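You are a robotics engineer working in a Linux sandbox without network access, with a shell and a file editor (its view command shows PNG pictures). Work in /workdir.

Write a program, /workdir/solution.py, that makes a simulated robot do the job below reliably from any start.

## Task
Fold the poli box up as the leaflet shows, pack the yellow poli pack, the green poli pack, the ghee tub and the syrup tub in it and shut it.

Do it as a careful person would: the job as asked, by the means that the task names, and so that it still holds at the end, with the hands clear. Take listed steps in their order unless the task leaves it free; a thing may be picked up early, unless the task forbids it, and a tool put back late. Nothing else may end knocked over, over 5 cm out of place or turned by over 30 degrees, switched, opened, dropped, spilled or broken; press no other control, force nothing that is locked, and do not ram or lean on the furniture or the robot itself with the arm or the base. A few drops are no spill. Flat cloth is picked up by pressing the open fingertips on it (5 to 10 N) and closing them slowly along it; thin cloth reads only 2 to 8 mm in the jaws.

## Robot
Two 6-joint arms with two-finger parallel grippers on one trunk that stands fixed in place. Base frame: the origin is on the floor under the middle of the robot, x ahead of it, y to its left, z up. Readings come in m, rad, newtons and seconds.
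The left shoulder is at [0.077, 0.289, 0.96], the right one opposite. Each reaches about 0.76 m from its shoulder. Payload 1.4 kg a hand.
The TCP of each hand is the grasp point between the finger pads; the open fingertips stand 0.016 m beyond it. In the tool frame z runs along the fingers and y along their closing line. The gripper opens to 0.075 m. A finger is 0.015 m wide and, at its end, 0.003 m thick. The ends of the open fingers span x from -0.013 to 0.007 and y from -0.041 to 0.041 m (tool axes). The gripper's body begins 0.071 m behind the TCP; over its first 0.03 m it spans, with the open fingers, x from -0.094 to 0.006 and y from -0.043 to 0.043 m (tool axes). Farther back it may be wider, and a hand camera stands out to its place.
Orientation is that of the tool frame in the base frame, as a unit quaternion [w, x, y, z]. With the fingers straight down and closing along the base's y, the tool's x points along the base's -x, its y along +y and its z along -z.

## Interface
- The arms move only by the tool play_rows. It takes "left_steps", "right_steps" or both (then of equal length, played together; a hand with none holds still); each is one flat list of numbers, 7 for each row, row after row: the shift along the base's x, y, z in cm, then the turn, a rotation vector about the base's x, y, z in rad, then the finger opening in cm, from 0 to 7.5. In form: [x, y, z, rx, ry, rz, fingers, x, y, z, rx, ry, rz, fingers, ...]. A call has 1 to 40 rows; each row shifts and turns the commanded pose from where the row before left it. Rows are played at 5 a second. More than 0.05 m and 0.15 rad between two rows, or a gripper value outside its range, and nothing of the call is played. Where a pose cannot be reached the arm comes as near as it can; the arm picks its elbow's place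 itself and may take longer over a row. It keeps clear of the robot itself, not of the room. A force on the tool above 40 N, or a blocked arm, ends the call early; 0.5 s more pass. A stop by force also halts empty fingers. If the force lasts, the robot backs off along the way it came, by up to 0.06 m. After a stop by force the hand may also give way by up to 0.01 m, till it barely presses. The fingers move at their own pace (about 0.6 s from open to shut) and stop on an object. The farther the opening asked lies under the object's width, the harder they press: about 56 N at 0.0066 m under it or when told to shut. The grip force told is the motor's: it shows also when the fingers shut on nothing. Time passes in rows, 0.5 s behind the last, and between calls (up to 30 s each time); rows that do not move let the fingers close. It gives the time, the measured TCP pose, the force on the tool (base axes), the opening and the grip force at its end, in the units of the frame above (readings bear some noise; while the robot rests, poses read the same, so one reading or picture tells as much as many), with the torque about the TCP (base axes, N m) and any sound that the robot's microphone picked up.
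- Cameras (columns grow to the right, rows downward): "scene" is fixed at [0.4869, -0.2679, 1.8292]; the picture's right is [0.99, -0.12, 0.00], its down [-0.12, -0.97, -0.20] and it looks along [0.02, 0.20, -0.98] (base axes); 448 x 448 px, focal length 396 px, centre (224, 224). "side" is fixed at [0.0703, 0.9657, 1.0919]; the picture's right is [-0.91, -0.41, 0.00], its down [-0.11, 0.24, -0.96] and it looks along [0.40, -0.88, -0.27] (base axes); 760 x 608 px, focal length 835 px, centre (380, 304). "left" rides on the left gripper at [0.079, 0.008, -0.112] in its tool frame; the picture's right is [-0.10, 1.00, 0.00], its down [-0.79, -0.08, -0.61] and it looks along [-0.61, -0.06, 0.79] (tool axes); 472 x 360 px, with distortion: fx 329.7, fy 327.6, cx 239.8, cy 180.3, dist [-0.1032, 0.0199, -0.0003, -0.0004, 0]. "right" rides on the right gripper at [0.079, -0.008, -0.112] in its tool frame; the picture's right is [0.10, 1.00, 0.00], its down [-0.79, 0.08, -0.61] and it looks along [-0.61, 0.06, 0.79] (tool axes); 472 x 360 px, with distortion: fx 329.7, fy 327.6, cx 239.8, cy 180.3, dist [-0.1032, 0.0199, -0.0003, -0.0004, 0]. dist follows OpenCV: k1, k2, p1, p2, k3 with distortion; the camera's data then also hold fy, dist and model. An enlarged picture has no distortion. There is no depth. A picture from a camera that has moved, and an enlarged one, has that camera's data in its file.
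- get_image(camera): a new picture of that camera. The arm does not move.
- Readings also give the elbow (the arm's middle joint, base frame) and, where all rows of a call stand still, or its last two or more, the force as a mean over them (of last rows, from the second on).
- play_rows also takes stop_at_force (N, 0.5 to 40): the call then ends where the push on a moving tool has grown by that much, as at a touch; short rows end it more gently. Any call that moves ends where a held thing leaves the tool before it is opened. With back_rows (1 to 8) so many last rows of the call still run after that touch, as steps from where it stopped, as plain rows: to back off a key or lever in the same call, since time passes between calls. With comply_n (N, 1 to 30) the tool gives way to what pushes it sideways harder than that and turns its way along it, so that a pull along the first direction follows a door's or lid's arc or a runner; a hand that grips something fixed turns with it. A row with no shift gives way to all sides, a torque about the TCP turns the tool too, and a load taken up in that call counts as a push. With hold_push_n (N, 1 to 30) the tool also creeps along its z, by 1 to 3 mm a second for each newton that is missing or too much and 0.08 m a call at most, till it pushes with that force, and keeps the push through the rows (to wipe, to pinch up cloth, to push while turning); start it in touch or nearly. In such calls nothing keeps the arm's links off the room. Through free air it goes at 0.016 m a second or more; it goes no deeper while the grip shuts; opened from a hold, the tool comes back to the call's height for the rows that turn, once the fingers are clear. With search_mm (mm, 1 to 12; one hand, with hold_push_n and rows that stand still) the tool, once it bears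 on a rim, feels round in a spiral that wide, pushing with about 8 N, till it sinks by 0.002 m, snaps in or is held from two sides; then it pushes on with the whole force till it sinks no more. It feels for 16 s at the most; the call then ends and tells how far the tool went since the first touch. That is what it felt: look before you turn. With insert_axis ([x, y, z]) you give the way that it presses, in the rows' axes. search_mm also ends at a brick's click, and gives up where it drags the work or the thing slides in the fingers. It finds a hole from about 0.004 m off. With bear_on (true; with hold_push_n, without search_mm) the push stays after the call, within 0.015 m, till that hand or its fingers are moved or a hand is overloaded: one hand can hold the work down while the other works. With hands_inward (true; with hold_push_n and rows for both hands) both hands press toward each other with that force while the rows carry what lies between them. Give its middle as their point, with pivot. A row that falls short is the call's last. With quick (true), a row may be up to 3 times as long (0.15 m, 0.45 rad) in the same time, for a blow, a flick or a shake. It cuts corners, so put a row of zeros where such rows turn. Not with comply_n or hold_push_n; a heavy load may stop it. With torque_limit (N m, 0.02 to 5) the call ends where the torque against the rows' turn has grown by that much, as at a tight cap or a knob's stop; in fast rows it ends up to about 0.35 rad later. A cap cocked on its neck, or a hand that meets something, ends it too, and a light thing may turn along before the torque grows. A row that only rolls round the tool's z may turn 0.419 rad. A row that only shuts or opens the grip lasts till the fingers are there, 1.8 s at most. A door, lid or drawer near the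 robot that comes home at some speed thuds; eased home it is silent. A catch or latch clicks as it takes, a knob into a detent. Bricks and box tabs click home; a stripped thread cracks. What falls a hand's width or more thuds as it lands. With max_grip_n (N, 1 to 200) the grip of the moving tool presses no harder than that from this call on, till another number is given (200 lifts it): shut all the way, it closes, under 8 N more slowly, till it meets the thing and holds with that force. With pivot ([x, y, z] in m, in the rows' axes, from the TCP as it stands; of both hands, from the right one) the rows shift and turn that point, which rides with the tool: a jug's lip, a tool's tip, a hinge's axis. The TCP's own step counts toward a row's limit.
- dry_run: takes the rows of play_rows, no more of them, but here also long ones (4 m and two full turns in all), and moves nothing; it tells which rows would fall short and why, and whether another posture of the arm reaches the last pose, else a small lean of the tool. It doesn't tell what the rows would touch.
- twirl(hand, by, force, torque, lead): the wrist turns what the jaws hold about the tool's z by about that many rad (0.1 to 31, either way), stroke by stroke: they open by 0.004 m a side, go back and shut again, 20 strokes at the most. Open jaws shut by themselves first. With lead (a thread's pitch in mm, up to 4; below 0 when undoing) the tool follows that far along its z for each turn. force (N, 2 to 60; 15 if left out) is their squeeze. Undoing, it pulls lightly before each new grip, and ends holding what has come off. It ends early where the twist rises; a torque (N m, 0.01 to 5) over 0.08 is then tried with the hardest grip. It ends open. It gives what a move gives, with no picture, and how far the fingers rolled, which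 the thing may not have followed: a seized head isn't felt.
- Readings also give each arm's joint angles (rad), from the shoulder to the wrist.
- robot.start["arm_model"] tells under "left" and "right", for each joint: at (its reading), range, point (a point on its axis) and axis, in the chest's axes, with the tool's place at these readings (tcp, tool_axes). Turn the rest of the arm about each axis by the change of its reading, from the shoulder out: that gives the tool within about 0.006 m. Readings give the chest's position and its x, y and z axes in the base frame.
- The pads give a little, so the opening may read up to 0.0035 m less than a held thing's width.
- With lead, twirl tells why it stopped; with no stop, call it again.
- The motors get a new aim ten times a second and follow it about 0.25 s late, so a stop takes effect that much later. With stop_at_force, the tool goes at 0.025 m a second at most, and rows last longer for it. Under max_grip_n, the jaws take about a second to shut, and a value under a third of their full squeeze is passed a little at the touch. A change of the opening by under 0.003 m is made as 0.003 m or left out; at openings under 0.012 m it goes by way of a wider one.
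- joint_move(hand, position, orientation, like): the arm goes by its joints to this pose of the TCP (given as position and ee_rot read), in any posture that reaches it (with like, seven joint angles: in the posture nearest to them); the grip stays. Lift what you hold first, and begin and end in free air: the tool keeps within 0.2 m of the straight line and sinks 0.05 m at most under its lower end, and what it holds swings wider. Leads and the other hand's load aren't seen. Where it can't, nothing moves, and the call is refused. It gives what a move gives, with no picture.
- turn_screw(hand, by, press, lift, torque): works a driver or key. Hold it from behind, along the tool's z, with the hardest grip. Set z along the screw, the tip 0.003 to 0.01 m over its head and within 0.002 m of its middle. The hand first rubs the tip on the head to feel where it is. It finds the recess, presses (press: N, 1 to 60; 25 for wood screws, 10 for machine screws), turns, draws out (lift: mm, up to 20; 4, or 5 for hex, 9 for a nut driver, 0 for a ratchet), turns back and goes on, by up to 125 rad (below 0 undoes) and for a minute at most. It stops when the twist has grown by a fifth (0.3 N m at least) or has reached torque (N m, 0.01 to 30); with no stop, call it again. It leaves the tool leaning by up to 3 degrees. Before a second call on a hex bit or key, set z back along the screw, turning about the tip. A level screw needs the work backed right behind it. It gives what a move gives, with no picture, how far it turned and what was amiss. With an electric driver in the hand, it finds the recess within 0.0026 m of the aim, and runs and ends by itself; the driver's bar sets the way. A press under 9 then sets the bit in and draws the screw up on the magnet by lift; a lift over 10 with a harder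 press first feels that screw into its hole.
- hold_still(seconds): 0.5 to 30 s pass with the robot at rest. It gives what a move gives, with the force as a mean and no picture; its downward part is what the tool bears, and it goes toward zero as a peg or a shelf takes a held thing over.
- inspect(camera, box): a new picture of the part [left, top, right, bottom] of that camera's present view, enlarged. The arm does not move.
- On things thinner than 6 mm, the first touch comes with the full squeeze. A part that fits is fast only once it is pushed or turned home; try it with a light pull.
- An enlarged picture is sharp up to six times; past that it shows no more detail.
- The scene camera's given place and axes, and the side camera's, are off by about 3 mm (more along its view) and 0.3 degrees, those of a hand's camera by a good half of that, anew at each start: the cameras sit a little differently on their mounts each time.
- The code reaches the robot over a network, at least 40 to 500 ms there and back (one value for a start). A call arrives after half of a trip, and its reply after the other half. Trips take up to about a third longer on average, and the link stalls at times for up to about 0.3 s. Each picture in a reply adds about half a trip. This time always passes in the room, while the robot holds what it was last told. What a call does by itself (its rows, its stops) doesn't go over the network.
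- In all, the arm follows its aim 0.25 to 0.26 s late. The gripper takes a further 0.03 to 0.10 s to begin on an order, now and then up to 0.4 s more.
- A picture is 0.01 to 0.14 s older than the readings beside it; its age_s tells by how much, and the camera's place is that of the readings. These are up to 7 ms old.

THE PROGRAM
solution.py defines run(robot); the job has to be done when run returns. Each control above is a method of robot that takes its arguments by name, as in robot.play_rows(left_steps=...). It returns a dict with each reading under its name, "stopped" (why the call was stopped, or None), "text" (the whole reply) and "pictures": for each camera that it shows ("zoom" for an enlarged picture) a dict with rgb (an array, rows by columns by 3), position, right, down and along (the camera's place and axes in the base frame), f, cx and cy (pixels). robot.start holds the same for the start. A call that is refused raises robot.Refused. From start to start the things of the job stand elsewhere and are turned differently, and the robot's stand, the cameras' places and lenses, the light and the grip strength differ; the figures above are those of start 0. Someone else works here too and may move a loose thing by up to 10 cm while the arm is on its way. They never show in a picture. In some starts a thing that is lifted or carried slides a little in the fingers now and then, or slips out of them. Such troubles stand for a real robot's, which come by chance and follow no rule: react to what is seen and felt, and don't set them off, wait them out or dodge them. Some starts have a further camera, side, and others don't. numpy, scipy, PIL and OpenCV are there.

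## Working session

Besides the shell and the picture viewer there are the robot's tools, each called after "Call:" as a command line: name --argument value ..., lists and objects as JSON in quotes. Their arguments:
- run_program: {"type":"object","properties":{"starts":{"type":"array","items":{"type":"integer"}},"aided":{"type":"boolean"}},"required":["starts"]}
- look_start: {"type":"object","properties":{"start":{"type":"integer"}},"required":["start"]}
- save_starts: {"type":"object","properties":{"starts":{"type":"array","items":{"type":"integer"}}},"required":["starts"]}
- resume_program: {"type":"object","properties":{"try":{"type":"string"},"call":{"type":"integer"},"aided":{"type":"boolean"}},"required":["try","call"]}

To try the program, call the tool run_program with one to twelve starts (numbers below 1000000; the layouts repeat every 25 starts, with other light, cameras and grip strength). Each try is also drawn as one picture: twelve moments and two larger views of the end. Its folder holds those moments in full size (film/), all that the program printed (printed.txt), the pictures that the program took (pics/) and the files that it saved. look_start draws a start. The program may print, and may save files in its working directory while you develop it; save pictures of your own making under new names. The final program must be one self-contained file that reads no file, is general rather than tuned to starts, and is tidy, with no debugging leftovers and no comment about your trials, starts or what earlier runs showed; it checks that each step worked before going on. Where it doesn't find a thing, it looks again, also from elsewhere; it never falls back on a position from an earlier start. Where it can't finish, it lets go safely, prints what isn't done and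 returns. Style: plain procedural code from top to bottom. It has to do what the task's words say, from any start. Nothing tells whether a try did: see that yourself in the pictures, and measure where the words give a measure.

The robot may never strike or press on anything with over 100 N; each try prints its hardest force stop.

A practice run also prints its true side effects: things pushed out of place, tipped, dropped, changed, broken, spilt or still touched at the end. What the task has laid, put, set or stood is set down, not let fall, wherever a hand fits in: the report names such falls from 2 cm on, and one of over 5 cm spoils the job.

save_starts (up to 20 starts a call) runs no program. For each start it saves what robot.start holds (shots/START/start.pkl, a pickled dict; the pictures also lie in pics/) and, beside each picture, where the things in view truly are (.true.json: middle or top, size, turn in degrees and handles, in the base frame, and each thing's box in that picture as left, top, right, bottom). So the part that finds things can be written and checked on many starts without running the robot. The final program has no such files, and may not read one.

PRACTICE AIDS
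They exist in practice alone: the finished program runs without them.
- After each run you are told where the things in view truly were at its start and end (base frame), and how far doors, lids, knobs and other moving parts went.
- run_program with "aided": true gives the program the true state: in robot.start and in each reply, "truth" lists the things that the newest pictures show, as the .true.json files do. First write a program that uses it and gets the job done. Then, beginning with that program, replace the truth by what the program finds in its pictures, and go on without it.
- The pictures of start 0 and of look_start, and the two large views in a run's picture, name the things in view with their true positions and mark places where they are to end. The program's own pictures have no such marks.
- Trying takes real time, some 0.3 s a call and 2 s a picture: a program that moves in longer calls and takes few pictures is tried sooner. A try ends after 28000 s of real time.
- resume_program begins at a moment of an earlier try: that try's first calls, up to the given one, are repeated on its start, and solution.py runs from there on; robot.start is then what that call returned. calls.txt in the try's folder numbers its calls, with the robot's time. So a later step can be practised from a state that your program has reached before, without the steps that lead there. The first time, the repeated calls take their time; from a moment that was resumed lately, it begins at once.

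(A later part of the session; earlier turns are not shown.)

```bash
cd /workdir; cat dev/45_slide.py dev/50_fold.py
```

```text
# ---------------------------------------------------------------- sliding the box and the tray

GRID = np.array([0.02, 0.02, 0, np.radians(10)])
WAY = np.array([1, 1, 0, 0.15])  # what a shift and a turn count toward the length of a way
GOOD = 54  # the merit of a plan that leaves room for errors


def shape_of(name):
    if name == "box":
        return outline_points(S["angles"], step=30)
    rim = along_outline(footprint(np.zeros(4), TRAY)[:, :2] / MM, 15)[0]
    return np.c_[rim, np.full(len(rim), 40)]


def carried(pose, start, end):
    """Where a pose that keeps its place on a thing is when the thing has been moved."""
    M = rot(EZ * (end[3] - start[3]))
    return end[:3] + M @ (pose[0] - start[:3]), M @ pose[1], pose[2], (pose[3].reshape(2, 3) @ M.T).ravel()


def carried_solids(solids, start, end):
    M = rot(EZ * (end[3] - start[3]))
    return [(A @ M.T, b + A @ (M.T @ end[:3] - start[:3]), *rest) for A, b, *rest in solids]


def shift(name, pose):
    """Take note that the box or the tray has moved, with what lies on it."""
    for k in [k for k in S["goods"] if carrier(k) == name]:
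        S["goods"][k] = np.r_[to_world(in_frame(S[name], S["goods"][k][:3]), pose), S["goods"][k][3] + pose[3] - S[name][3]]
    S[name] = pose


def standing_sides():
    return [name for name in SIDES if S["angles"][name] > 70 and S["angles"]["back wall"] + S["angles"]["lid"] < 120]


def ways(name, floor=None):
    """The poses to which the box or the tray can be slid, the lengths of the ways, and a function that gives a way."""
    turns = 18 if name == "tray" or standing_sides() else 0
    index = np.mgrid[-25:26, -30:31, 0:1, -turns:turns + 1][:, :, :, 0]
    poses, points, floor = S[name] + np.moveaxis(index, 0, -1) * GRID, shape_of(name), floor_room(name) if floor is None else floor
    reach = np.min([np.linalg.norm((poses[:, :, 0, :3] - foot)[..., :2], axis=-1) for foot, _ in S["feet"].values()], 0)
    near = (S["top"][cells(poses[:, :, 0])] > 60) & (reach < max(0.62, reach[25, 30] + 0.02))
    near[25, 30] = True
    room = np.full(poses.shape[:3], -np.inf)
    for k in range(room.shape[2]):
        room[near, k] = elbow_room(name, poses[near, k], points, floor)
    free = room > min(room[25, 30, turns] - 2, 8)
    number = np.pad(np.where(free, np.cumsum(free).reshape(free.shape) - 1, -1), 1, constant_values=-1)
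    poses, room, links = poses[free], room[free], []
    for step in np.mgrid[-1:2, -1:2, -1:2].reshape(3, -1).T[:13]:
        a, b = number.ravel(), np.roll(number, step, (0, 1, 2)).ravel()
        a, b = a[(a >= 0) & (b >= 0)], b[(a >= 0) & (b >= 0)]
        links.append((np.linalg.norm((poses[a] - poses[b]) * WAY, axis=1) * (1 + 40 / np.maximum(room[[a, b]].min(0), 2) ** 1.5), a, b))
    length, a, b = (np.concatenate(column) for column in zip(*links))
    grips, banned = handles(name), np.zeros(len(poses), bool)

    def spanned():
        open_ = ~banned[a] & ~banned[b]
        return dijkstra(sparse.csr_matrix((length[open_], (a[open_], b[open_])), (len(poses),) * 2), False, number[26, 31, turns + 1], True)

    def route(pose):
        """The way to a pose, along all of which a hand can take the thing, or None."""
        for _ in range(6):
            lengths, before = spanned()
            chain = [np.linalg.norm((poses - pose) * WAY, axis=1).argmin()]
            if np.isinf(lengths[chain[0]]):
                break
            while before[chain[-1]] >= 0:
                chain.append(before[chain[-1]])
            path, done = poses[chain[::-1]], 0
            while done < len(path) - 1 and (count := next_leg(grips, path[done:], 4)[1]) > 1:
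                done += count - 1
            if done == len(path) - 1:
                return path
            near = np.linalg.norm((poses - path[done + 1]) * WAY, axis=1)
            banned[near < np.linalg.norm((poses - path[max(0, done - 1)]) * WAY, axis=1).clip(0, 0.05)] = True
        return None

    lengths = spanned()[0]
    kept = np.isfinite(lengths) & ((room > 10) | (lengths == 0))
    return poses[kept], lengths[kept], route


def along(option, start, poses, fixed, riding):
    """An option's clearance when the thing that it works on, and the obstacles that ride with it, are at each of many poses."""
    hand, gaps = option[1], np.full(len(poses), -np.inf)
    p, R, opening, load = (a[0] for a in stacked([option[2]]))
    spins = Rotation.from_rotvec((poses[:, 3:] - start[3]) * EZ).as_matrix()
    p, R = (p - start[:3]) @ spins.swapaxes(1, 2) + poses[:, None, :3], spins[:, None] @ R
    fit = np.flatnonzero(inverse(hand, p, R)[1].min(1) > 0.03)
    for part in np.array_split(fit, len(fit) // 300 + 1) if len(fit) else []:
        loads = (load.reshape(-1, 3) @ spins[part].swapaxes(1, 2)).reshape(len(part), -1, 6)
        clear, middles = assess(hand, p[part], R[part], opening + 0 * loads[..., 0], loads, fixed)
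        middles = (middles[:, ::2] - poses[part, None, None, :3]) @ spins[part, None] + start[:3]
        gaps[part] = np.min([clear] + [distance(middles, solid).min(1) / MM for solid in riding], 0)
    return gaps


def rough_merits(options, start, poses, fixed, riding, enough=20):
    """For each of many poses of a thing, the merit of the best option for one hand."""
    merits = np.full(len(poses), -np.inf)
    for option in sorted(options, key=lambda option: option[0]):
        open_ = np.flatnonzero(merits < 0.7 * enough - option[0])
        if len(open_):
            gaps = along(option, start, poses[open_], fixed, riding)
            merits[open_] = np.maximum(merits[open_], np.where(gaps > 0, np.minimum(gaps, enough) - option[0], -np.inf))
    return merits


def on_thing(thing, point, axes, opening):
    """The pose with the fingertips at a point, given in the frame of a thing."""
    M = rot(EZ * thing[3])
    return thing[:3] + M @ (point - axes[:, 2] * TIP) * MM, M @ axes, float(opening), NO_LOAD


def handles(name):
    """Options to slide a thing, the fixed obstacles and those that ride with it. Its details tell how hard a hand presses."""
    grips = []
    if name == "tray":
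        riding = [solid(pose, GOODS[k][0]) for k, pose in S["goods"].items() if carrier(k) == "tray"]
        rim = [(x * 128, y, 90) for x in (-1, 1) for y in (-70, 0, 70)] + [(x, y * 98, 0) for y in (-1, 1) for x in (-100, -45, 45, 100)]
        for x, y, yaw in rim:
            for flip in (0, 180):
                for tilt, sway in ((-42, 0), (-28, 0), (-14, 0), (0, 0), (20, 0), (0, -12), (0, 12), (-20, -12), (-20, 12)):
                    axes = turn(EZ, yaw + flip) @ turn(EX, sway) @ turn(EY, tilt) @ DOWN
                    grip = on_thing(S["tray"], np.array([x, y, 4 + abs(tilt) / 10]), axes, 28)
                    grips.append((abs(tilt) / 6 + abs(sway) / 2, loaded(grip, -EZ * 3), 0))
        fixed = panels()
    else:
        for side in standing_sides():
            for y in (-55, -20, 20, 55):
                for flip in (-1, 1):
                    grips += [(abs(lean) / 5 + abs(y) / 30, tool((PANELS[side][1][0], y, 28), turn(EX, lean) @ facing(EX, flip), 30), 0)
                              for lean in (-35, -18, 0, 18, 35)]
        shut = S["angles"]["back wall"] > 45
        for x, y, z in [] if grips else [(0, -91, 51)] if shut else [(x, y, CARD + 1) for x in (-45, 0, 45) for y in (-50, 0, 50)]:
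            for yaw in (90, 270) if shut else range(0, 360, 30):
                grips += [(abs(tilt) / 6 + np.hypot(x, y) / 30, tool((x, y, z + abs(tilt) / 12), turn(EZ, yaw) @ turn(EY, tilt) @ DOWN, 70), 10)
                          for tilt in (-36, -18, 0, 18)]
        fixed, riding = [tray_solid()], [] if shut else sweeping([{}], SIDES)
    options = [(cost, hand, [raised(grip, 85), grip], press) for cost, grip, press in grips for hand in HANDS]
    return sorted(options, key=lambda option: option[0]), S[name], fixed, riding


def next_leg(grips, path, least):
    """The best option to take a thing along a path, and for how many of its poses that will do."""
    options, start, fixed, riding = grips
    best = (-np.inf, None, 0)
    moved = [(*option[:2], [carried(pose, start, path[0]) for pose in option[2]], option[3]) for option in options]
    riding = carried_solids(riding, start, path[0])
    for merit, option, _ in rank(moved, fixed + riding, least):
        if 12 * len(path) + min(merit, 15 - option[0]) > best[0]:
            gaps = along(option, path[0], path, fixed, riding)
            count = np.argmin(np.r_[gaps, 0] > least)
            best = max(best, (12 * count + gaps[:count].min(initial=15) - option[0], option, count), key=lambda entry: entry[0])
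    return best[1:]


def drag(name, option, path):
    """Pinch a thing or press on it, and take it along a path."""
    _, hand, (above, grip), press = option
    travel(hand, above, 90, name)
    move(hand, grip, step=8)
    held = grip if press else (*grip[:2], 0.0, NO_LOAD)
    poses = [carried(held, path[0], pose) for pose in path]
    if press:
        push = unit((path[-1] - path[0])[:3]) * (0.35 * press + 0.4 * len(S["packed"]))
        move(hand, loaded(held, -EZ * press), *[loaded(pose, push - EZ * press) for pose in poses], loaded(poses[-1], -EZ * press), poses[-1], step=12)
    else:
        play({hand: [(*held[:3], grip[3])] * 4})
        if not 0.8 < gap(hand) < 7:
            raise Setback("the pinch missed")
        move(hand, *poses, step=12)
    end = (*poses[-1][:2], grip[2], NO_LOAD)
    play({hand: [end] * 4})
    move(hand, raised(end, 85), step=12)


def slide(name, path):
    """Take the box or the tray along a path, with as few grips as will do."""
    if path is None:
        raise Setback("there is no way to slide the " + name)
    print("sliding the", name, "to", np.round(path[-1] * [1000, 1000, 0, 57.3])[[0, 1, 3]])
    while len(path) > 1:
        path = np.vstack([S[name], path[1:]])
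        option, count = next_leg(handles(name), path, 0)
        if count < 2:
            raise Setback("no hand can take the " + name + " farther")
        drag(name, option, path[:count])
        shift(name, path[count - 1])
        park(option[1])
        look_at(name)
        path = path[count - 1:]


def best_station(job, least, enough):
    """The merit of the best place for a job, if it has more than the least, and the way there."""
    start, (boxes, lengths, route) = S["box"], ways("box")
    works, obstacles, holds, hold_obstacles, *shapes = job + (None, [])[len(job) - 2:]
    kept = (np.round((boxes - start)[:, [0, 1, 3]] / GRID[[0, 1, 3]]).sum(1) % 2 == 0) | (len(boxes) < 1500)
    reach = np.array([np.linalg.norm((boxes[:, :3] - foot)[:, :2], axis=1) for foot, _ in S["feet"].values()])
    kept &= (reach.max(0) < 0.68 if holds else True) & (reach.min(0) < 0.56)
    if shapes:
        kept[kept] = elbow_room("box", boxes[kept], swept(shapes)[::2]) > 10
    boxes, costs, tried = boxes[kept], 18 * lengths[kept], []
    hopes = 50 + rough_merits(works, start, boxes, [tray_solid()], obstacles) - costs - 100 * np.maximum(reach.max(0)[kept] - 0.54, 0) * bool(holds)
    while len(boxes) and len(tried) < 70:
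        k, best = hopes.argmax(), max([least] + [entry[0] for entry in tried])
        if hopes[k] <= best + 2 or len(tried) > 8 and best > enough:
            break
        S["box"] = boxes[k]
        moved = [(*option[:2], [carried(pose, start, boxes[k]) for pose in option[2]], None) for option in works]
        merit = plan(moved, carried_solids(obstacles, start, boxes[k]), holds, carried_solids(hold_obstacles, start, boxes[k]), *shapes)[0]
        S["box"] = start
        tried.append((merit - costs[k], k))
        off = np.linalg.norm((boxes - boxes[k]) * WAY, axis=1)
        hopes = np.where(off < 0.03, -np.inf, hopes - np.clip(hopes[k] - tried[-1][0], -10, 35) * 0.7 * np.exp(-(off / 0.09) ** 2))
    for merit, k in sorted(tried, reverse=True)[:6]:
        if merit > least and (path := route(boxes[k])) is not None:
            return merit, path
    return -np.inf, None


def stow_tray():
    """Slide the tray out of the way, to where a hand can still take it. Tells whether it has moved."""
    trays, lengths, route = ways("tray")
    outlines = placed(shape_of("tray")[::3], trays)[..., :2]
    gains = np.minimum(np.linalg.norm(outlines - [0.42, 0.08], axis=-1).min(1), 0.3) - 0.12 * lengths
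    better = np.argsort(-gains)[:600]
    better = better[gains[better] > gains[lengths.argmin()] + 0.02]
    options, start, fixed, riding = handles("tray")
    better = better[rough_merits(options, start, trays[better], fixed, riding) > 8]
    for k in spread(trays[better], gains[better], 4):
        if (path := route(trays[better[k]])) is not None:
            slide("tray", path)
            return True
    return False


def spread(poses, merits, count):
    """Indices of the best poses that lie well apart."""
    merits, chosen = merits.copy(), []
    while len(chosen) < count and np.isfinite(merits).any():
        chosen.append(merits.argmax())
        merits[np.linalg.norm((poses - poses[chosen[-1]]) * WAY, axis=1) < 0.035] = -np.inf
    return np.array(chosen, int)


def ready(job, good=50):
    """Bring the box to a place where a job can be done, and give the options for the two hands."""
    for _ in range(4):
        here = job()
        merit, work, hold = plan(*here)
        if merit > good:
            break
        better, path = best_station(here, merit + 2, good)
        if max(better, merit) < good - 12 and stow_tray():
            merit, work, hold = plan(*here)
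            better, path = best_station(here, merit + 2, good)
        if path is None:
            break
        slide("box", path)
        good, work = min(good, better - 8), None
    if not work:
        raise Setback("there is no room for it")
    print("  merit %.0f" % merit, desc(work), desc(hold))
    return work, hold


# ---------------------------------------------------------------- folding

TORQUE = 1.6  # what a crease needs to go on folding, N mm for each mm of its length
OVERFOLD = 152.0  # folded this far, a crease comes back to about a right angle


def springs_back_to(angle):
    return max(0.0, 0.62 * (angle - 13))


def on_panel(name, point, angle=None):
    """Where a point of the flat blank is now, or would be with its panel at this angle."""
    point = np.asarray(point, float)
    while name != "base":
        parent, hinge, axis, _ = PANELS[name]
        hinge = np.array([*hinge, CARD / 2])
        point = turn(axis, S["angles"][name] if angle is None else angle) @ (point - hinge) + hinge
        name, angle = parent, None
    return point


def facing(out, flip):
    """Tool axes with the fingers straight down, closing along a direction."""
    return np.array([cross(flip * out, -EZ), flip * out, -EZ]).T


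def pad_corner(axes, side, opening):
    """The lowest corner of a finger's pad, in the tool frame."""
    return np.array([np.clip(-60 * axes[2, 0], -6.3, 6.3), side * opening / 2, TIP])


def holds_at(places, press, push=(0, 0, 0)):
    """A function that gives the options for pressing the blank on the table with shut fingers, at places (cost, x, y)."""
    tilts = ((0, 0), (15, -15), (15, 15), (22, 0), (32, -15), (32, 15), (35, 0), (46, 0))
    costs, heights, leans = (np.array(column) for column in zip(*(
        (tilt / 12 + abs(sway) / 15 + abs(roll) / 60, CARD + 2 + tilt / 15, turn(EY, -tilt) @ turn(EX, sway) @ turn(EZ, roll) @ DOWN)
        for tilt, sway in tilts for roll in (-90, -45, 0, 45, 90))))

    def options():
        found, force = [], box_axes() @ push - EZ * press
        for hand in HANDS:
            for cost, x, y in places:
                axes = turn(EZ, heading(hand, to_world([x, y, 0]))) @ leans
                arms = axes[:, :, 2] * TIP * MM
                poses = zip(to_world([x, y, 0]) + np.outer(heights * MM, EZ) - arms, axes, 0 * costs, np.c_[force + 0 * arms, cross(arms, force)])
                found += [(cost + more, hand, [pose], (press, 0.65, 0)) for more, pose in zip(costs, poses)]
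        return found

    return options


def take_hold(hold):
    _, hand, (pose,), (press, *_) = hold
    loose = (*pose[:3], NO_LOAD)
    travel(hand, (pose[0] + EZ * 0.012, *loose[1:]), 90, "box")
    move(hand, loose, loaded(pose, -EZ * press), step=4)


def loaded(pose, force):
    """The pose with a force (base frame) at the fingertips."""
    return (*pose[:3], np.r_[force, np.cross(pose[1][:, 2] * TIP * MM, force)])


def work(hand, poses, hold, step=5.0):
    """Move one hand while the other holds the blank down and against its push."""
    path, last = [], S["aim"][hand]
    for pose in poses:
        path += line(last, pose, step)
        last = pose
    held = [loaded(hold[2][0], -hold[3][1] * pose[3][:3] * [1, 1, 0] - EZ * hold[3][0]) for pose in path]
    play({hand: path, hold[1]: held})


def pinch_and_turn(hand, strokes, hold, dwell=0.0):
    come, fold, back, go = strokes
    if hold:
        take_hold(hold)
    travel(hand, come[0], 80, None if hold else "box")
    move(hand, come[1], step=8)
    play({hand: [come[2]] * 4})
    if not 0.8 < gap(hand) < 7:
        raise Setback("the pinch missed")
    move(hand, *fold, step=10)
    if dwell:
        S["reply"] = S["robot"].hold_still(seconds=dwell)
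    move(hand, *back, step=10)
    play({hand: [go[0]] * 3})
    move(hand, go[1], step=12)


def attempt(job, action, expected, good=50):
    """Do a job once, get the hands clear, and see how near the panels have come to the angles that are expected."""
    print(action.__name__, expected)
    try:
        (_, hand, _, strokes), hold = ready(job, good)
        action(hand, strokes, hold)
        park(hand)
        park(other(hand))
    except Setback as reason:
        print("setback:", reason)
        let_go()
    look_at("box", expected)


def handiest(names, least, job):
    """One after the other, the panel that is easiest to work on of those that do not yet rest at the least angle."""
    for tries in range(3 * len(names) + 3):
        left = [name for name in names if S["angles"][name] < least - tries // len(names)]
        if not left:
            return
        yield max(left, key=lambda name: plan(*job(name))[0]) if left[1:] else left[0]
    raise Trouble("the " + left[0] + " will not stay folded")
```

```bash
cd /workdir; cat dev/52_pry.py dev/55_fold2.py dev/57_lid.py
```

```text
def ears_of(side):
    return [name for name in PANELS if PANELS[name][0] == side]


def pry_poses(name, y, upright):
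    """One fingertip bears on the base by the crease, while the other is squeezed against the side's edge and takes it up."""
    _, point, axis, _ = PANELS[name]
    out = np.cross(EZ, axis)
    side = np.sign(upright[:, 1] @ out)

    def pose(angle, off=0.0, up=0.0, load=1.0, spread=0.0):
        tip = on_panel(name, [139.6 * out[0], y, 0], angle) + out * off
        span = tip - [point[0] - 7 * out[0], y, CARD + angle / 28]
        axes, opening = turn(axis, np.degrees(np.arctan2(span[2], span @ out))) @ upright, np.linalg.norm(span)
        outer = turn(axis, angle) @ (EZ * min(angle / 13, 1) * TORQUE * 186 / 48 - out * 12) * (off == 0) - EZ * spread
        net = -(EZ * 20 + out * 4.5 * (off == 0)) * load
        return tool(tip - span + EZ * up, axes, opening, pad_corner(axes, -side, opening), net, np.cross(span * MM, outer))

    down = [pose(0, 6, up=12, load=0), pose(0, 6, load=0), pose(0, 6, spread=5)]
    lift = [pose(0, spread=5)] * 4 + [pose(0, spread=1)] + [pose(a) for a in np.linspace(3, 27, 9)]
    return down, lift, [pose(27, 6, load=0.8), pose(20, 10, up=6, load=0)]


def pry_job(name):
    works = []
    for y in (-55, 0, 55):
        for flip in (-1, 1):
            for lean in (-30, -15, 0, 15, 30):
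                down, lift, away = strokes = pry_poses(name, y, turn(EX, lean) @ facing(EX, flip))
                works += [(abs(lean) / 2 + abs(y) / 30, hand, [down[0], lift[0], lift[-1], away[-1]], strokes) for hand in HANDS]
    return works, panels((name, *ears_of(name)))


def side_stroke(name, y, upright):
    """A pad goes under the edge of a side that stands off the table, takes it right over and lets it back."""
    _, point, axis, _ = PANELS[name]
    out, rest = np.cross(EZ, axis), S["angles"][name]
    side = np.sign(upright[:, 1] @ out)

    def pose(angle, under, share=0.0, push=0.0, off=0.0, down=0.0):
        wedge, opening = np.interp(angle, (35, 110), (15, -12)), np.interp(angle, (95, 140), (75, 30))
        axes, M = turn(axis, -wedge) @ upright, turn(axis, angle)
        past = np.clip((angle + wedge - 85) / 10, 0, 1)
        tip = on_panel(name, [139.6 * out[0], y, 0], angle) - under * (turn(axis, max(angle, 90 - wedge)) @ out) + off * out
        torque = share * TORQUE * 186 * np.interp(angle, (40, 70, 135, 150), (1, 0.8, 0.8, 1.3))
        return tool(tip, axes, opening, pad_corner(axes, side, opening), M @ (EZ * torque / (48 - under * past) - out * push) - EZ * down)

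    gap = min(49.5 * np.sin(np.radians(rest)), 15.0)
    stroke = [pose(rest, -12, off=11), pose(rest, gap, off=10, down=3 * (gap < 15)),
              pose(rest, gap, 0, 2, down=2 * (gap < 15)), pose(rest + 3, gap, 0.2, 4 * (gap < 15))]
    stroke += [pose(a, np.interp(a, (50, 85), (gap, 15)), min(1.0, (a - rest) / (rest / 0.62 + 13 - rest)), np.interp(a, (25, 55), (4, 2.5)))
               for a in np.linspace(rest + 13, OVERFOLD + 6, 12)]
    return stroke + [pose(a, 15, (a - 90) / 85, 1) for a in (135, 115, 95)] + [pose(85, 4, off=12)]


def side_job(name):
    sign = np.sign(PANELS[name][1][0])
    works = []
    for y in (-70, -35, 0, 35, 70):
        for flip in (-1, 1):
            for lean in (-30, -15, 0, 15, 30):
                stroke = side_stroke(name, y, turn(EX, lean) @ facing(EX, flip))
                works += [(abs(lean) / 3 + abs(y) / 30, hand, [stroke[k] for k in (1, 4, 7, 10, 13, 15)], stroke) for hand in HANDS]
    places = [(max(0, -sign * x - 20) / 5 + abs(y) / 40, x, y) for x in sign * np.array([-55, -35, -15]) for y in (-85, -55, -20, 20, 55, 85)]
    solids = panels() + panels(**{name: 120}) + panels(**{name: OVERFOLD})
    return works, panels((name, *ears_of(name))), holds_at(places, 15, (sign * 5, 0, 0)), solids


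def pry(hand, strokes, hold):
    down, lift, away = strokes
    travel(hand, down[0], 70, "box")
    move(hand, *down[1:], step=6)
    play({hand: [(p, R, 0.0, load) for p, R, _, load in lift]}, max_grip_n=14)
    S["aim"][hand] = (*S["aim"][hand][:2], gap(hand), S["aim"][hand][3])
    move(hand, *away, step=10, max_grip_n=200)


def lift_side(hand, stroke, hold):
    take_hold(hold)
    travel(hand, stroke[0], 60)
    work(hand, stroke[1:16], hold)
    work(hand, stroke[16:], hold, 8)


def fold_sides():
    for name in handiest(SIDES, 84, side_job):
        if S["angles"][name] < 12:
            S["angles"][name] = 0.0
            attempt(lambda: pry_job(name), pry, {})
            S["angles"][name] = 7.0
        attempt(lambda: side_job(name), lift_side, {name: 87.0, **dict.fromkeys(ears_of(name), -15.0)}, 42)


def pinching(name, tip, way, flip, opening=0.0, back=0.0, **angles):
    """The pose that has a panel between the fingers; they point `way` degrees from the flat blank's X."""
    R, t = panel_frames({**S["angles"], **angles})[name]
    z = turn(EZ, way) @ EX
    axes = np.array([cross(flip * EZ, z), flip * EZ, z]).T
    return tool(R @ ([*tip, CARD / 2] - back * z) + t, R @ axes, opening)


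def ear_stroke(name, flip, lean, end):
    """The fingers take the ear from above and turn it about its crease, while the side leans out a little."""
    sx, sy = np.sign(PANELS[name][3][0])
    side, rest = PANELS[name][0], S["angles"][name]
    tip = sx * 121, sy * (93.3 + (42 if flip * sx * sy < 0 else 33))

    def pose(angle, opening=0.0, back=0.0):
        return pinching(name, tip, 90 + sx * 90 + lean, flip, opening, back, **{name: angle, side: 88})

    last = springs_back_to(end)
    return ([pose(rest, 40, 35), pose(rest, 40), pose(rest)], [pose(a) for a in np.linspace(rest, end, 13)[1:]],
            [pose(a) for a in np.linspace(end, last, 7)[1:]], [pose(last, 30), pose(last, 30, 35)])


def flat_places():
    """Where the blank may be held against a level push."""
    places = [(0, x, y) for x in (-50, 0, 50) for y in (-55, 0, 55)]
    return places + [(1, x, y) for x in (-60, 0, 60) for y in (-180, -125, 125, 190, 260)]


def ear_job(name):
    works = []
    for end in (158, 100):
        if springs_back_to(end) > S["angles"][name] + 35 or end > 150:
            for flip in (-1, 1):
                for lean in (-15, 0, 15):
                    come, fold, _, go = strokes = ear_stroke(name, flip, lean, end)
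                    keys = come[:2] + fold[1::2] + go[1:]
                    works += [(abs(lean) / 3 + (end < 150) * 12, hand, keys, strokes) for hand in HANDS]
    solids = panels() + panels(**{name: 60}) + panels(**{name: 120})
    return works, panels((name, PANELS[name][0])), holds_at(flat_places(), 8), solids


def fold_ears():
    for name in handiest(EARS, 80, ear_job):
        attempt(lambda: ear_job(name), pinch_and_turn, {name: 84.0})


def wall_end(x, front, top, inner):
    """A point on the free edge of the inner wall, the wall's normal and the way out along it."""
    R, t = panel_frames({**S["angles"], "front wall": front, "wall top": top, "inner wall": inner})["inner wall"]
    return R @ [x, -198, 0] + t, R[:, 2], -R[:, 1]


def wall_lift_stroke(x, upright):
    """A pad bears against the free edge of the flat front wall and lifts it."""
    axes = turn(EX, 3) @ upright

    def pose(front, share=0.0, push=0.0, off=0.0, down=0.0, up=0.0):
        tip = wall_end(x, front, 8 * share, 7 * share)[0] - EY * off + EZ * up
        return tool(tip, axes, 75, pad_corner(axes, -np.sign(upright[1, 1]), 75), EY * push + EZ * (2 * share - down))

    return [pose(0, off=11, up=10), pose(0, off=11), pose(0, off=10, down=4), pose(0, 0, 2, down=4), pose(0, 0, 6.5, down=4),
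            pose(0, 0, 6.5), pose(6, 0.5, 6), pose(13, 1, 5), pose(25, 1, 4.3), pose(42, 1, 3.8), pose(30, 0.5, 2), pose(18, off=14)]


def wall_roll_stroke(x, upright):
    """The inner finger takes the wall up and rolls it over, while the outer one comes down behind it and backs it up."""
    need = TORQUE * 180
    front, top, inner = (S["angles"][name] for name in ("front wall", "wall top", "inner wall"))

    def pose(front, top, inner, lever=np.inf, push=0.0, off=0.0):
        total = front + top + inner
        axes = turn(EX, np.interp(total, (190, 255), (15, 0))) @ upright
        end, normal, out = wall_end(x, front, top, inner)
        margin = min(np.interp(total, (150, 190), (19, 11)), end[2] - 3)
        tip = end - margin * (out if total > 90 else EZ) - 1.5 * (normal if total > 90 else EY) - EY * off
        opening = max(0.0, (tip[1] + 96.5 + np.interp(total, (190, 230), (5, 0))) / abs(axes[1, 1]))
        force = normal * need / (lever - margin * (total > 90)) - out * push - EZ * np.interp(total, (205, 240), (0, 9))
        at = pad_corner(axes, np.sign(upright[1, 1]), opening + 3) - EZ * 1.5
        backing = max(0.0, (1.25 * need + np.cross(tip - [x, -96.5, 1.5], force)[0]) / 45) * (total > 190)
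        pose = tool(tip, axes, opening, at, force)
        return (*pose[:3], pose[3] + tool(tip, axes, opening, at + axes.T @ ([x, -98, 46] - tip), EY * backing)[3])

    stroke = [pose(front, top, inner, off=14), pose(front, top, inner, push=2.5)]
    stroke += [pose(a, top + 7, inner + 6, 100, np.interp(a, (20, 60), (3, 1))) for a in np.linspace(front + 13, 90, 6)]
    stroke += [pose(90, a, inner + 11, 59, 2) for a in np.linspace(top + 15, 90, 6)]
    return stroke + [pose(90, 90, a, 46.5) for a in np.linspace(inner + 24, 76, 6)]


def wall_job(stroke, keys):
    works = []
    for x in (-20, 0, 20):
        for flip in (-1, 1):
            for lean in (-35, -22, -10, 0, 10, 22, 35):
                poses = stroke(x, turn(EY, lean) @ facing(EY, flip))
                works += [(abs(lean) / 3 + abs(x) / 20, hand, [poses[k] for k in keys], poses) for hand in HANDS]
    places = [(abs(x) / 30 + max(0, y - 30) / 8, x, y) for x in (-50, -25, 0, 25, 50) for y in (10, 35, 55, 70)]
    return works, panels((*FRONT, "left front ear", "right front ear")), holds_at(places, 14, (0, -5, 0)), panels()


def seat_job():
    works = []
    for flip in (-1, 1):
        for lean in (-30, -15, 0, 15, 30):
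            axes = turn(EX, lean) @ facing(EX, flip)
            poses = [tool((0, -92, z + abs(lean) / 12), axes, 70, force=-EZ * force) for z, force in ((72, 0), (52, 0), (51, 24))]
            works += [(abs(lean) / 2, hand, poses, poses) for hand in HANDS]
    return works, panels(FRONT)


def lift_wall(hand, stroke, hold):
    take_hold(hold)
    travel(hand, stroke[0], 60)
    work(hand, stroke[1:], hold)


def roll_wall(hand, stroke, hold):
    take_hold(hold)
    travel(hand, stroke[0], 70)
    work(hand, stroke[1:], hold)
    p, R, _, load = stroke[-1]
    play({hand: [(p, R, 0.0, load)] * 7}, max_grip_n=40)
    if not 6 < gap(hand) < 12:
        raise Setback("the front wall has not closed")
    move(hand, (p, R, 30.0, NO_LOAD), rows=4, max_grip_n=200)


def seat_tabs(hand, poses, hold):
    travel(hand, poses[0], 80, "box")
    move(hand, *poses[1:], *poses[1::-1], step=5)


def fold_front():
    for _ in range(7):
        total = sum(S["angles"][name] for name in FRONT)
        if total < 12:
            attempt(lambda: wall_job(wall_lift_stroke, (0, 4, 9)), lift_wall, {"front wall": 18.0})
        elif total < 255:
            attempt(lambda: wall_job(wall_roll_stroke, (0, 4, 7, 10, 13, 16, 19)), roll_wall, dict.fromkeys(FRONT, 90.0))
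        else:
            attempt(seat_job, seat_tabs, dict.fromkeys(FRONT, 90.0))
            if S["clicks"] >= 2:
                return
    raise Trouble("the front wall's tabs are not home")


def exerting(pose, point, force, moment=(0, 0, 0)):
    """The pose with a force at a point and a moment, given in the box frame."""
    B = box_axes()
    return (*pose[:3], np.r_[B @ force, np.cross(to_world(point) - pose[0], B @ force) + B @ moment])


def tilt_stroke(name, y, lean, flip, end):
    """The fingers take a side and stand the box on its back, so that the table folds the back wall."""
    sx = np.sign(PANELS[name][1][0])

    def pose(tilt, opening=0.0, back=0.0, share=0.0):
        held = pinching(name, (sx * 113, y), 90 + sx * (90 - lean), flip, opening, back, base=tilt)
        return exerting(held, (0, 96.5, 0), -EZ * 2.5 * share, -EX * 0.3 * share)

    return ([pose(0, 30, 50), pose(0, 30), pose(0)], [pose(a, share=1) for a in np.linspace(0, end, 11)[1:]],
            [pose(a, share=max(0.0, a / end * 2 - 1)) for a in np.linspace(end, 0, 11)[1:]], [pose(0, 30), pose(0, 30, 50)])


def tilt_job(end=70):
    works = []
    for name in SIDES:
        for y in (-10, 25, 45, 65):
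            for flip in (-1, 1):
                for lean in (10, 22, 34, 46, 58):
                    come, fold, back, go = strokes = tilt_stroke(name, y, lean, flip, end)
                    keys = come[:2] + fold[1::2] + back[4:5] + go
                    works += [(abs(lean - end / 2) / 8, hand, keys, strokes) for hand in HANDS]
    rest = {"back wall": springs_back_to(end - 5)}
    states = [{}, {}] + [{"base": a, "back wall": a} for a in np.r_[np.linspace(0, end, 6)[1:], end / 2]] + [rest, rest]
    return works, sweeping(states, SIDES), None, [], *states[2::2]


def lid_state(total):
    """How the back wall and the lid share a push that brings the lid to this angle from the table."""
    wall, lid = S["angles"]["back wall"], S["angles"]["lid"]
    first = min(1.0, (total - wall - lid) / (90 - wall + 11 + 0.6 * lid))
    return {"back wall": wall + (90 - wall) * first, "lid": total - wall - (90 - wall) * first}


def on_lid(x, length, state):
    """A point on the outside of the lid, so far from its crease, and the way in which it is pushed shut."""
    R, t = panel_frames({**S["angles"], **state})["lid"]
    return R @ [x, 144.6 + length, 0] + t, R[:, 2]


def lid_stroke(x, axes, totals):
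    """The shut fingers take the lid by its end and push it over."""
    def pose(total, share, off=0.0):
        length = np.interp(total, (90, 150), (195, 120)) if total > 90 else 223
        point, normal = on_lid(x, length, lid_state(total))
        tip = point + axes[:, 2] * 28 * (total <= 90) + EY * (5 + off)
        return tool(tip, axes, 0, force=normal * share * TORQUE * 180 / length)

    rest = S["angles"]["back wall"] + S["angles"]["lid"]
    return [pose(totals[0], 0, 25)] + [pose(a, 0.8) for a in totals[1:]], [pose(a, 0.3) for a in totals[-2:3:-1]] + [pose(65, 0, 30)]


def lid_job(end=130):
    totals = np.linspace(S["angles"]["back wall"] + S["angles"]["lid"], end, 9)
    works = []
    for x in (-50, 0, 50):
        for roll in range(0, 360, 45):
            for lean in (-30, 0, 30):
                for tilt in (0, 20):
                    strokes = lid_stroke(x, turn(EX, -tilt) @ turn(EY, lean) @ turn(EZ, roll) @ DOWN, totals)
                    works += [(abs(lean) / 6 + abs(x) / 25 + tilt / 10, hand, strokes[0], strokes) for hand in HANDS]
    states = [lid_state(a) for a in totals]
    places = [(abs(x) / 30, x, y) for x in (-40, 0, 40) for y in (-50, -30, -10)]
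    return works, sweeping(states, ("lid", "lid flap")), holds_at(places, 12), sweeping(states), *states[::2]


def roll_stroke(name, tip, way, flip, end, yielding={}):
    """The fingers take a panel and turn it about its crease; the panels that bear it give way to the angles given."""
    rest, last = S["angles"][name], springs_back_to(end)

    def state(angle, share):
        return {name: angle, **{k: S["angles"][k] + (v - S["angles"][k]) * share for k, v in yielding.items()}}

    def pose(angle, share=0.0, opening=0.0, back=0.0):
        return pinching(name, tip, way, flip, opening, back, **state(angle, share))

    fold, back = np.linspace((rest, 0), (end, 1), 13)[1:], np.linspace((end, 1), (last, 0), 7)[1:]
    strokes = ([pose(rest, 0, 45, 40), pose(rest, 0, 45), pose(rest)], [pose(*a) for a in fold], [pose(*a) for a in back],
               [pose(last, 0, 25), pose(last, 0, 25, 40)])
    return strokes, strokes[0][:2] + strokes[1][1::2] + strokes[3][1:], [state(*a) for a in [(rest, 0)] * 2 + [*fold[1::2], (last, 0)]]


def base_places():
    return [(0, x, y) for x in (-50, 0, 50) for y in (-55, -20, 20)]


def wing_job(name, end=164):
    sx, works = np.sign(PANELS[name][1][0]), []
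    for lean in (6, 12, 18):
        strokes, keys, states = roll_stroke(name, (sx * 119, 294), -90 - sx * lean, -sx, end)
        works += [(abs(lean - 12) / 3, hand, keys, strokes) for hand in HANDS]
    return works, sweeping(states, (name, "lid"), ("lid flap",)), holds_at(base_places(), 10), sweeping(states), *states[::3]


def flap_job(end=95):
    works = []
    for x in (-40, 0, 40):
        for flip in (-1, 1):
            for lean in (-30, -15, 0, 15, 30):
                strokes, keys, states = roll_stroke("lid flap", (x, 344), lean - 90, flip, end, {"back wall": S["angles"]["back wall"] - 15})
                works += [(abs(lean) / 6 + abs(x) / 25, hand, keys, strokes) for hand in HANDS]
    return works, sweeping(states, ("lid flap", "lid")), holds_at(base_places(), 10), sweeping(states), *states[::3]


def push_lid(hand, strokes, hold):
    push, back = strokes
    take_hold(hold)
    travel(hand, push[0], 110)
    work(hand, push[1:] + back, hold, 10)


def roll_wing(hand, strokes, hold):
    pinch_and_turn(hand, strokes, hold, 5.0)


def fold_lid():
    for name in handiest(["back wall"], 14, None):
        attempt(tilt_job, pinch_and_turn, {name: 22.0, "lid": 0.0})
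    for name in handiest(["back wall"], 32, None):
        attempt(lid_job, push_lid, {name: 40.0, "lid": 16.0}, 42)
    for name in handiest(WINGS, 89, wing_job):
        attempt(lambda: wing_job(name), roll_wing, {name: 93.0, "lid flap": -7.0})
    for name in handiest(["lid flap"], 43, None):
        attempt(flap_job, pinch_and_turn, {name: 50.0})
```

```bash
cd /workdir; cat dev/60_pack.py dev/65_shut.py; cat tmp/vis.py
```

```text
# ---------------------------------------------------------------- packing

GRIP_HEIGHT = 10.0  # of the fingertips above the bottom of what they hold
TILTS = (-25, -14, 0, 14, 28)


def pick_options(name, hands=HANDS):
    half, options = GOODS[name][0], []
    for tilt in TILTS:
        for yaw, sway in [(y, s) for y in (0, 180) for s in (-9, 0, 9)] if half is PACK else [(y, 0) for y in range(0, 360, 30)]:
            axes = turn(EZ, yaw) @ turn(EX, sway) @ turn(EY, tilt) @ DOWN
            grip = on_thing(S["goods"][name], EZ * GRIP_HEIGHT, axes, 2 * half[1] + 20)
            options += [(abs(tilt) / 4 + abs(sway), hand, [raised(grip, 95), grip], tilt) for hand in hands]
    return options


def goal(name, quarter):
    """Where a thing is to lie, with the rows in the box turned by so many right angles."""
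    return np.r_[to_world(turn(EZ, 90 * quarter) @ [*GOODS[name][1], CARD]), S["box"][3] + quarter * np.pi / 2]


def place_options(name, quarters, hands=HANDS, tilts=TILTS):
    half, options = GOODS[name][0], []
    for tilt in tilts:
        for quarter in quarters:
            for yaw in (0, 180) if half is PACK else (90, 270):
                axes = turn(EZ, yaw) @ turn(EY, max(tilt, -18)) @ DOWN
                grip = on_thing(goal(name, quarter), EZ * GRIP_HEIGHT, axes, 2 * half[1] + 7)
                options += [(0, hand, [raised(grip, 95), grip], (tilt, quarter)) for hand in hands]
    return options


def others(name):
    return [solid(pose, GOODS[k][0]) for k, pose in S["goods"].items() if k != name]


def pack_plan(name):
    """The merit of the best way to take a thing and lay it in the box, and the two options."""
    picks, places = rank(pick_options(name), panels() + others(name), enough=10), rank(place_options(name, S["quarters"]), panels(), enough=4)
    pairs = [(a[0] + b[0], a[1], b[1]) for a in picks for b in places if a[1][1] == b[1][1] and a[1][3] == b[1][3][0]]
    return max(pairs, key=lambda pair: pair[0], default=(-np.inf, None, None))


def bring_together(names):
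    """Slide the box and the tray to where one hand can take the things of these names from the one to the other."""
    def picking(trays, hand):
        merits = np.array([rough_merits(pick_options(k, [hand]), S["tray"], trays, [], others(k), 10) if carrier(k) == "tray"
                           else np.zeros(len(trays)) for k in names])
        return merits[0] + np.maximum(merits[1:], -12).sum(0) / 2

    boxes, box_ways, box_route = ways("box")
    trays, tray_ways, _ = ways("tray", np.full(PLAN[3:], 900.0))
    boxes, box_ways, trays, tray_ways = boxes[::3], box_ways[::3], trays[::3], tray_ways[::3]
    boxes, box_ways = np.vstack([S["box"], boxes]), np.r_[0, box_ways + 0.15]
    low = shape_of("box")
    best = (-np.inf, None, None)
    for hand in HANDS:
        placing = np.max([np.min([rough_merits(place_options(k, [quarter], [hand], (-14, 0)), S["box"], boxes, [], panels(), 4)
                                  for k in names], 0) for quarter in S["quarters"]], 0) * 2 - 15 * box_ways
        taking = picking(trays, hand) - 15 * tray_ways
        chosen = spread(trays, taking, 250)
        for k in spread(boxes, placing, 250) if len(chosen) else []:
            points = to_world(low[low[:, 2] < 70], boxes[k])[:, None] - trays[chosen, :3]
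            c, s = np.cos(trays[chosen, 3]), np.sin(trays[chosen, 3])
            gaps = np.maximum(np.abs(points[..., 0] * c + points[..., 1] * s) / MM - TRAY[0],
                              np.abs(points[..., 1] * c - points[..., 0] * s) / MM - TRAY[1]).min(0)
            total = np.where(gaps > 16, placing[k] + taking[chosen] + np.minimum(gaps, 40) / 8, -np.inf)
            best = max(best, (total.max(), boxes[k], hand), key=lambda entry: entry[0])
    if best[1] is None:
        raise Setback("no hand can reach both the box and the " + names[0])
    slide("box", box_route(best[1]))
    trays, lengths, route = ways("tray")
    start, best, merits = S["tray"], (pack_plan(names[0])[0], S["tray"]), picking(trays, best[2]) - 15 * lengths
    for k in spread(trays, merits, 25):
        shift("tray", trays[k])
        merit = pack_plan(names[0])[0]
        shift("tray", start)
        if merit > best[0] + 2:
            best = merit, trays[k]
        if best[0] > 2:
            break
    slide("tray", route(best[1]))


def pack_one(name, pick, place):
    hand, start = pick[1], S["goods"][name]
    travel(hand, pick[2][0])
    if not measure(name, corrected(hand_picture(hand)), 0.016, 8):
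        raise Setback("the " + name + " is not where it was")
    above, grip = (carried(pose, start, S["goods"][name]) for pose in pick[2])
    move(hand, above, grip, step=8)
    play({hand: [(*grip[:2], 0.0, NO_LOAD)] * 7}, max_grip_n=12)
    move(hand, (*above[:2], 0.0, NO_LOAD), step=10, carrying=True)
    if abs(gap(hand) - 2 * GOODS[name][0][1]) > 6:
        raise Setback("the " + name + " is not in the hand")
    above, grip = place[2]
    travel(hand, (*above[:2], 0.0, NO_LOAD), 100, carrying=True)
    S["goods"][name], S["quarters"] = goal(name, place[3][1]), [place[3][1]]
    move(hand, (*grip[:2], 0.0, NO_LOAD), step=6, carrying=True)
    play({hand: [grip] * 3}, max_grip_n=200)
    move(hand, above, step=8)
    park(hand)


def in_place(name):
    off = S["goods"][name] - goal(name, S["quarters"][0])
    return np.linalg.norm(off[:2]) < 0.016 and (GOODS[name][0] is TUB or abs(np.sin(off[3])) < 0.2)


def pack_goods():
    for name in GOODS:
        for _ in range(5):
            print("packing the", name)
            try:
                look_at(name)
                if pack_plan(name)[0] < 0:
                    bring_together([k for k in GOODS if k not in S["packed"]])
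                    look_at(name)
                merit, pick, place = pack_plan(name)
                print("  merit %.0f" % merit, desc(pick), desc(place))
                if pick:
                    pack_one(name, pick, place)
            except Setback as reason:
                print("setback:", reason)
                let_go()
                look_at("tray")
            look_at("box")
            look_at(name)
            if in_place(name):
                break
        if carrier(name) != "box":
            raise Trouble("the " + name + " is not packed")
        S["packed"].append(name)


# ---------------------------------------------------------------- shutting

def shut_stroke(x, flip, lean, side):
    """The open fingers straddle the lid's end: the rear one draws the lid down, the front one tucks the flap in."""
    rest = S["angles"]["back wall"] + S["angles"]["lid"]

    def pose(total, length, pitch, off=0.0, down=0.0, tuck=0.0):
        point, normal = on_lid(x, length, lid_state(total))
        axes = turn(EX, pitch) @ turn(EY, side) @ facing(EY, flip)
        tip = point - normal * (off + 1.5)
        held = tool(tip, axes, 75, (0, flip * 39, TIP), normal * down)
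        return (*held[:3], held[3] + exerting(held, tip - 78 * flip * axes[:, 1], np.cross(EX, -normal) * -tuck)[3])

    draw = []
    for total in np.linspace(rest, 160, 8):
        pitch = np.interp(total, (rest, 160), (lean, -2))
        overhang = np.radians(max(0.0, pitch + 90 - total))
        draw.append(pose(total, np.interp(total, (110, 160), (183 - 24 * np.cos(overhang), 150)), pitch, 24 * np.sin(overhang), 0.5))
    start = (draw[0][0] + box_axes()[:, 1] * 0.035, *draw[0][1:])
    tuck = [pose(160, 129, -2, down=2), pose(160, 116, 0, down=2, tuck=7), pose(160, 104, 2, down=2, tuck=11), pose(165, 104, 7, down=2, tuck=11),
            pose(170, 104, 12, down=2, tuck=11)]
    press = [pose(171, 112, 10, down=3), pose(171, 132, 2, down=4), pose(176, 132, 0, down=6), pose(180, 132, 0, down=8)]
    return [start] + draw, tuck, press


def backing_options():
    options = []
    for x in (-30, 0, 30):
        for lean in (0, 8, 16):
            for side in (-25, 0, 25):
                for roll in (-30, 0, 30, 150, 180, 210):
                    axes = turn(EX, -lean) @ turn(EY, side) @ turn(EZ, roll) @ DOWN
                    pose = tool((x, 103, 38), axes, 0, force=-EY * 10)
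                    options += [(max(0, lean - 8) + abs(side) / 8 + (roll % 180 > 0), hand, [pose], (0, 1, 3)) for hand in HANDS]
    return options


def shut_job():
    works = []
    for x in (-30, 0, 30):
        for flip in (-1, 1):
            for lean in (0, 18, 35):
                for side in (-20, 0, 20):
                    draw, tuck, press = strokes = shut_stroke(x, flip, lean, side)
                    works += [(lean / 6 + abs(side) / 2 + abs(x) / 15, hand, [draw[0], draw[3], draw[5], *tuck[::2], press[-1]], strokes) for hand in HANDS]
    rest = S["angles"]["back wall"] + S["angles"]["lid"]
    return works, [], backing_options, [], *[lid_state(a) for a in np.linspace(rest, 180, 5)]


def shut_lid(hand, strokes, hold):
    draw, tuck, press = strokes
    backing, rest = (*hold[2][0][:3], NO_LOAD), dict(S["angles"])
    behind = (backing[0] + box_axes()[:, 1] * 0.02, *backing[1:])
    travel(hand, draw[0], 200, "box")
    move(hand, *draw[1:], step=10)
    S["angles"].update(lid_state(160))
    travel(other(hand), behind, 110)
    S["angles"] = rest
    move(other(hand), backing, step=5)
    work(hand, tuck + press, hold)
    move(hand, (*press[-1][:3], NO_LOAD), raised(press[-1], 110), step=6)
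    move(other(hand), backing, behind, step=5)


def shut_box():
    for _ in range(4):
        attempt(shut_job, shut_lid, {"back wall": 89.0, "lid": 92.0, "lid flap": 87.0}, 44)
        if S["angles"]["back wall"] + S["angles"]["lid"] > 170:
            return
    raise Trouble("the lid does not stay shut")


def tray_home():
    """Put the tray back where it stood; if the box is in the way, slide that off first."""
    def off(poses):
        return np.linalg.norm((poses - S["home"]) * WAY, axis=-1)

    for _ in range(4):
        if off(S["tray"]) < 0.018:
            return
        try:
            trays, _, route = ways("tray")
            if off(trays).min() > 0.025:
                boxes, lengths, route = ways("box")
                lane = distances(fill([footprint(S["tray"] + (S["home"] - S["tray"]) * s, TRAY) for s in np.linspace(0, 1, 9)]))
                room = np.minimum(lane[cells(placed(shape_of("box"), boxes))].min(1), 25)
                slide("box", route(boxes[(room - 30 * lengths).argmax()]))
            else:
                slide("tray", route(S["home"]))
        except Setback as reason:
            print("setback:", reason)
            let_go()
            look_at("box")
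            look_at("tray")
    if off(S["tray"]) > 0.04:
        raise Trouble("the tray is not back in its place")
from PIL import Image
def load_pic(f):
    j=json.load(open(f+'.json')); j['rgb']=np.array(Image.open(f+'.png').convert('RGB')); c=camera_of(j); c['hidden']=np.zeros(c['rgb'].shape[:2],bool); return c
def overlay(cam,size=500,tag=''):
    im=cv2.resize(cam['rgb'][...,::-1],None,fx=2,fy=2,interpolation=cv2.INTER_CUBIC); t=tints(cam,.7)
    shown,across,probes=edge_probes(S['angles'],cam,1.2); sc=contrast(edge_image(t),cam,to_world(probes))
    P=to_world((probes[0]+probes[1]+2*probes[2])/4)
    for uv,s in zip(project(cam,P)*2+.5,sc):
        if np.abs(uv).max()<5000: cv2.circle(im,uv.round().astype(int).tolist(),2,(0,200,0) if s>.1 else (255,0,0) if s==0 else (0,0,255),-1)
    im=cv2.resize(im,(size,size),interpolation=cv2.INTER_AREA); cv2.putText(im,tag,(3,14),0,.45,(255,0,255),1); return im
def grid(ims,n=3):
    ims=list(ims)
    while len(ims)%n: ims.append(ims[0]*0)
    cv2.imwrite('tmp/a.png',np.vstack([np.hstack(ims[k:k+n]) for k in range(0,len(ims),n)]))
def ang(A=None): return ' '.join('%s=%.0f'%(''.join(w[0] for w in k.split()).upper(),v) for k,v in (A or S['angles']).items() if abs(v)>.5)
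```

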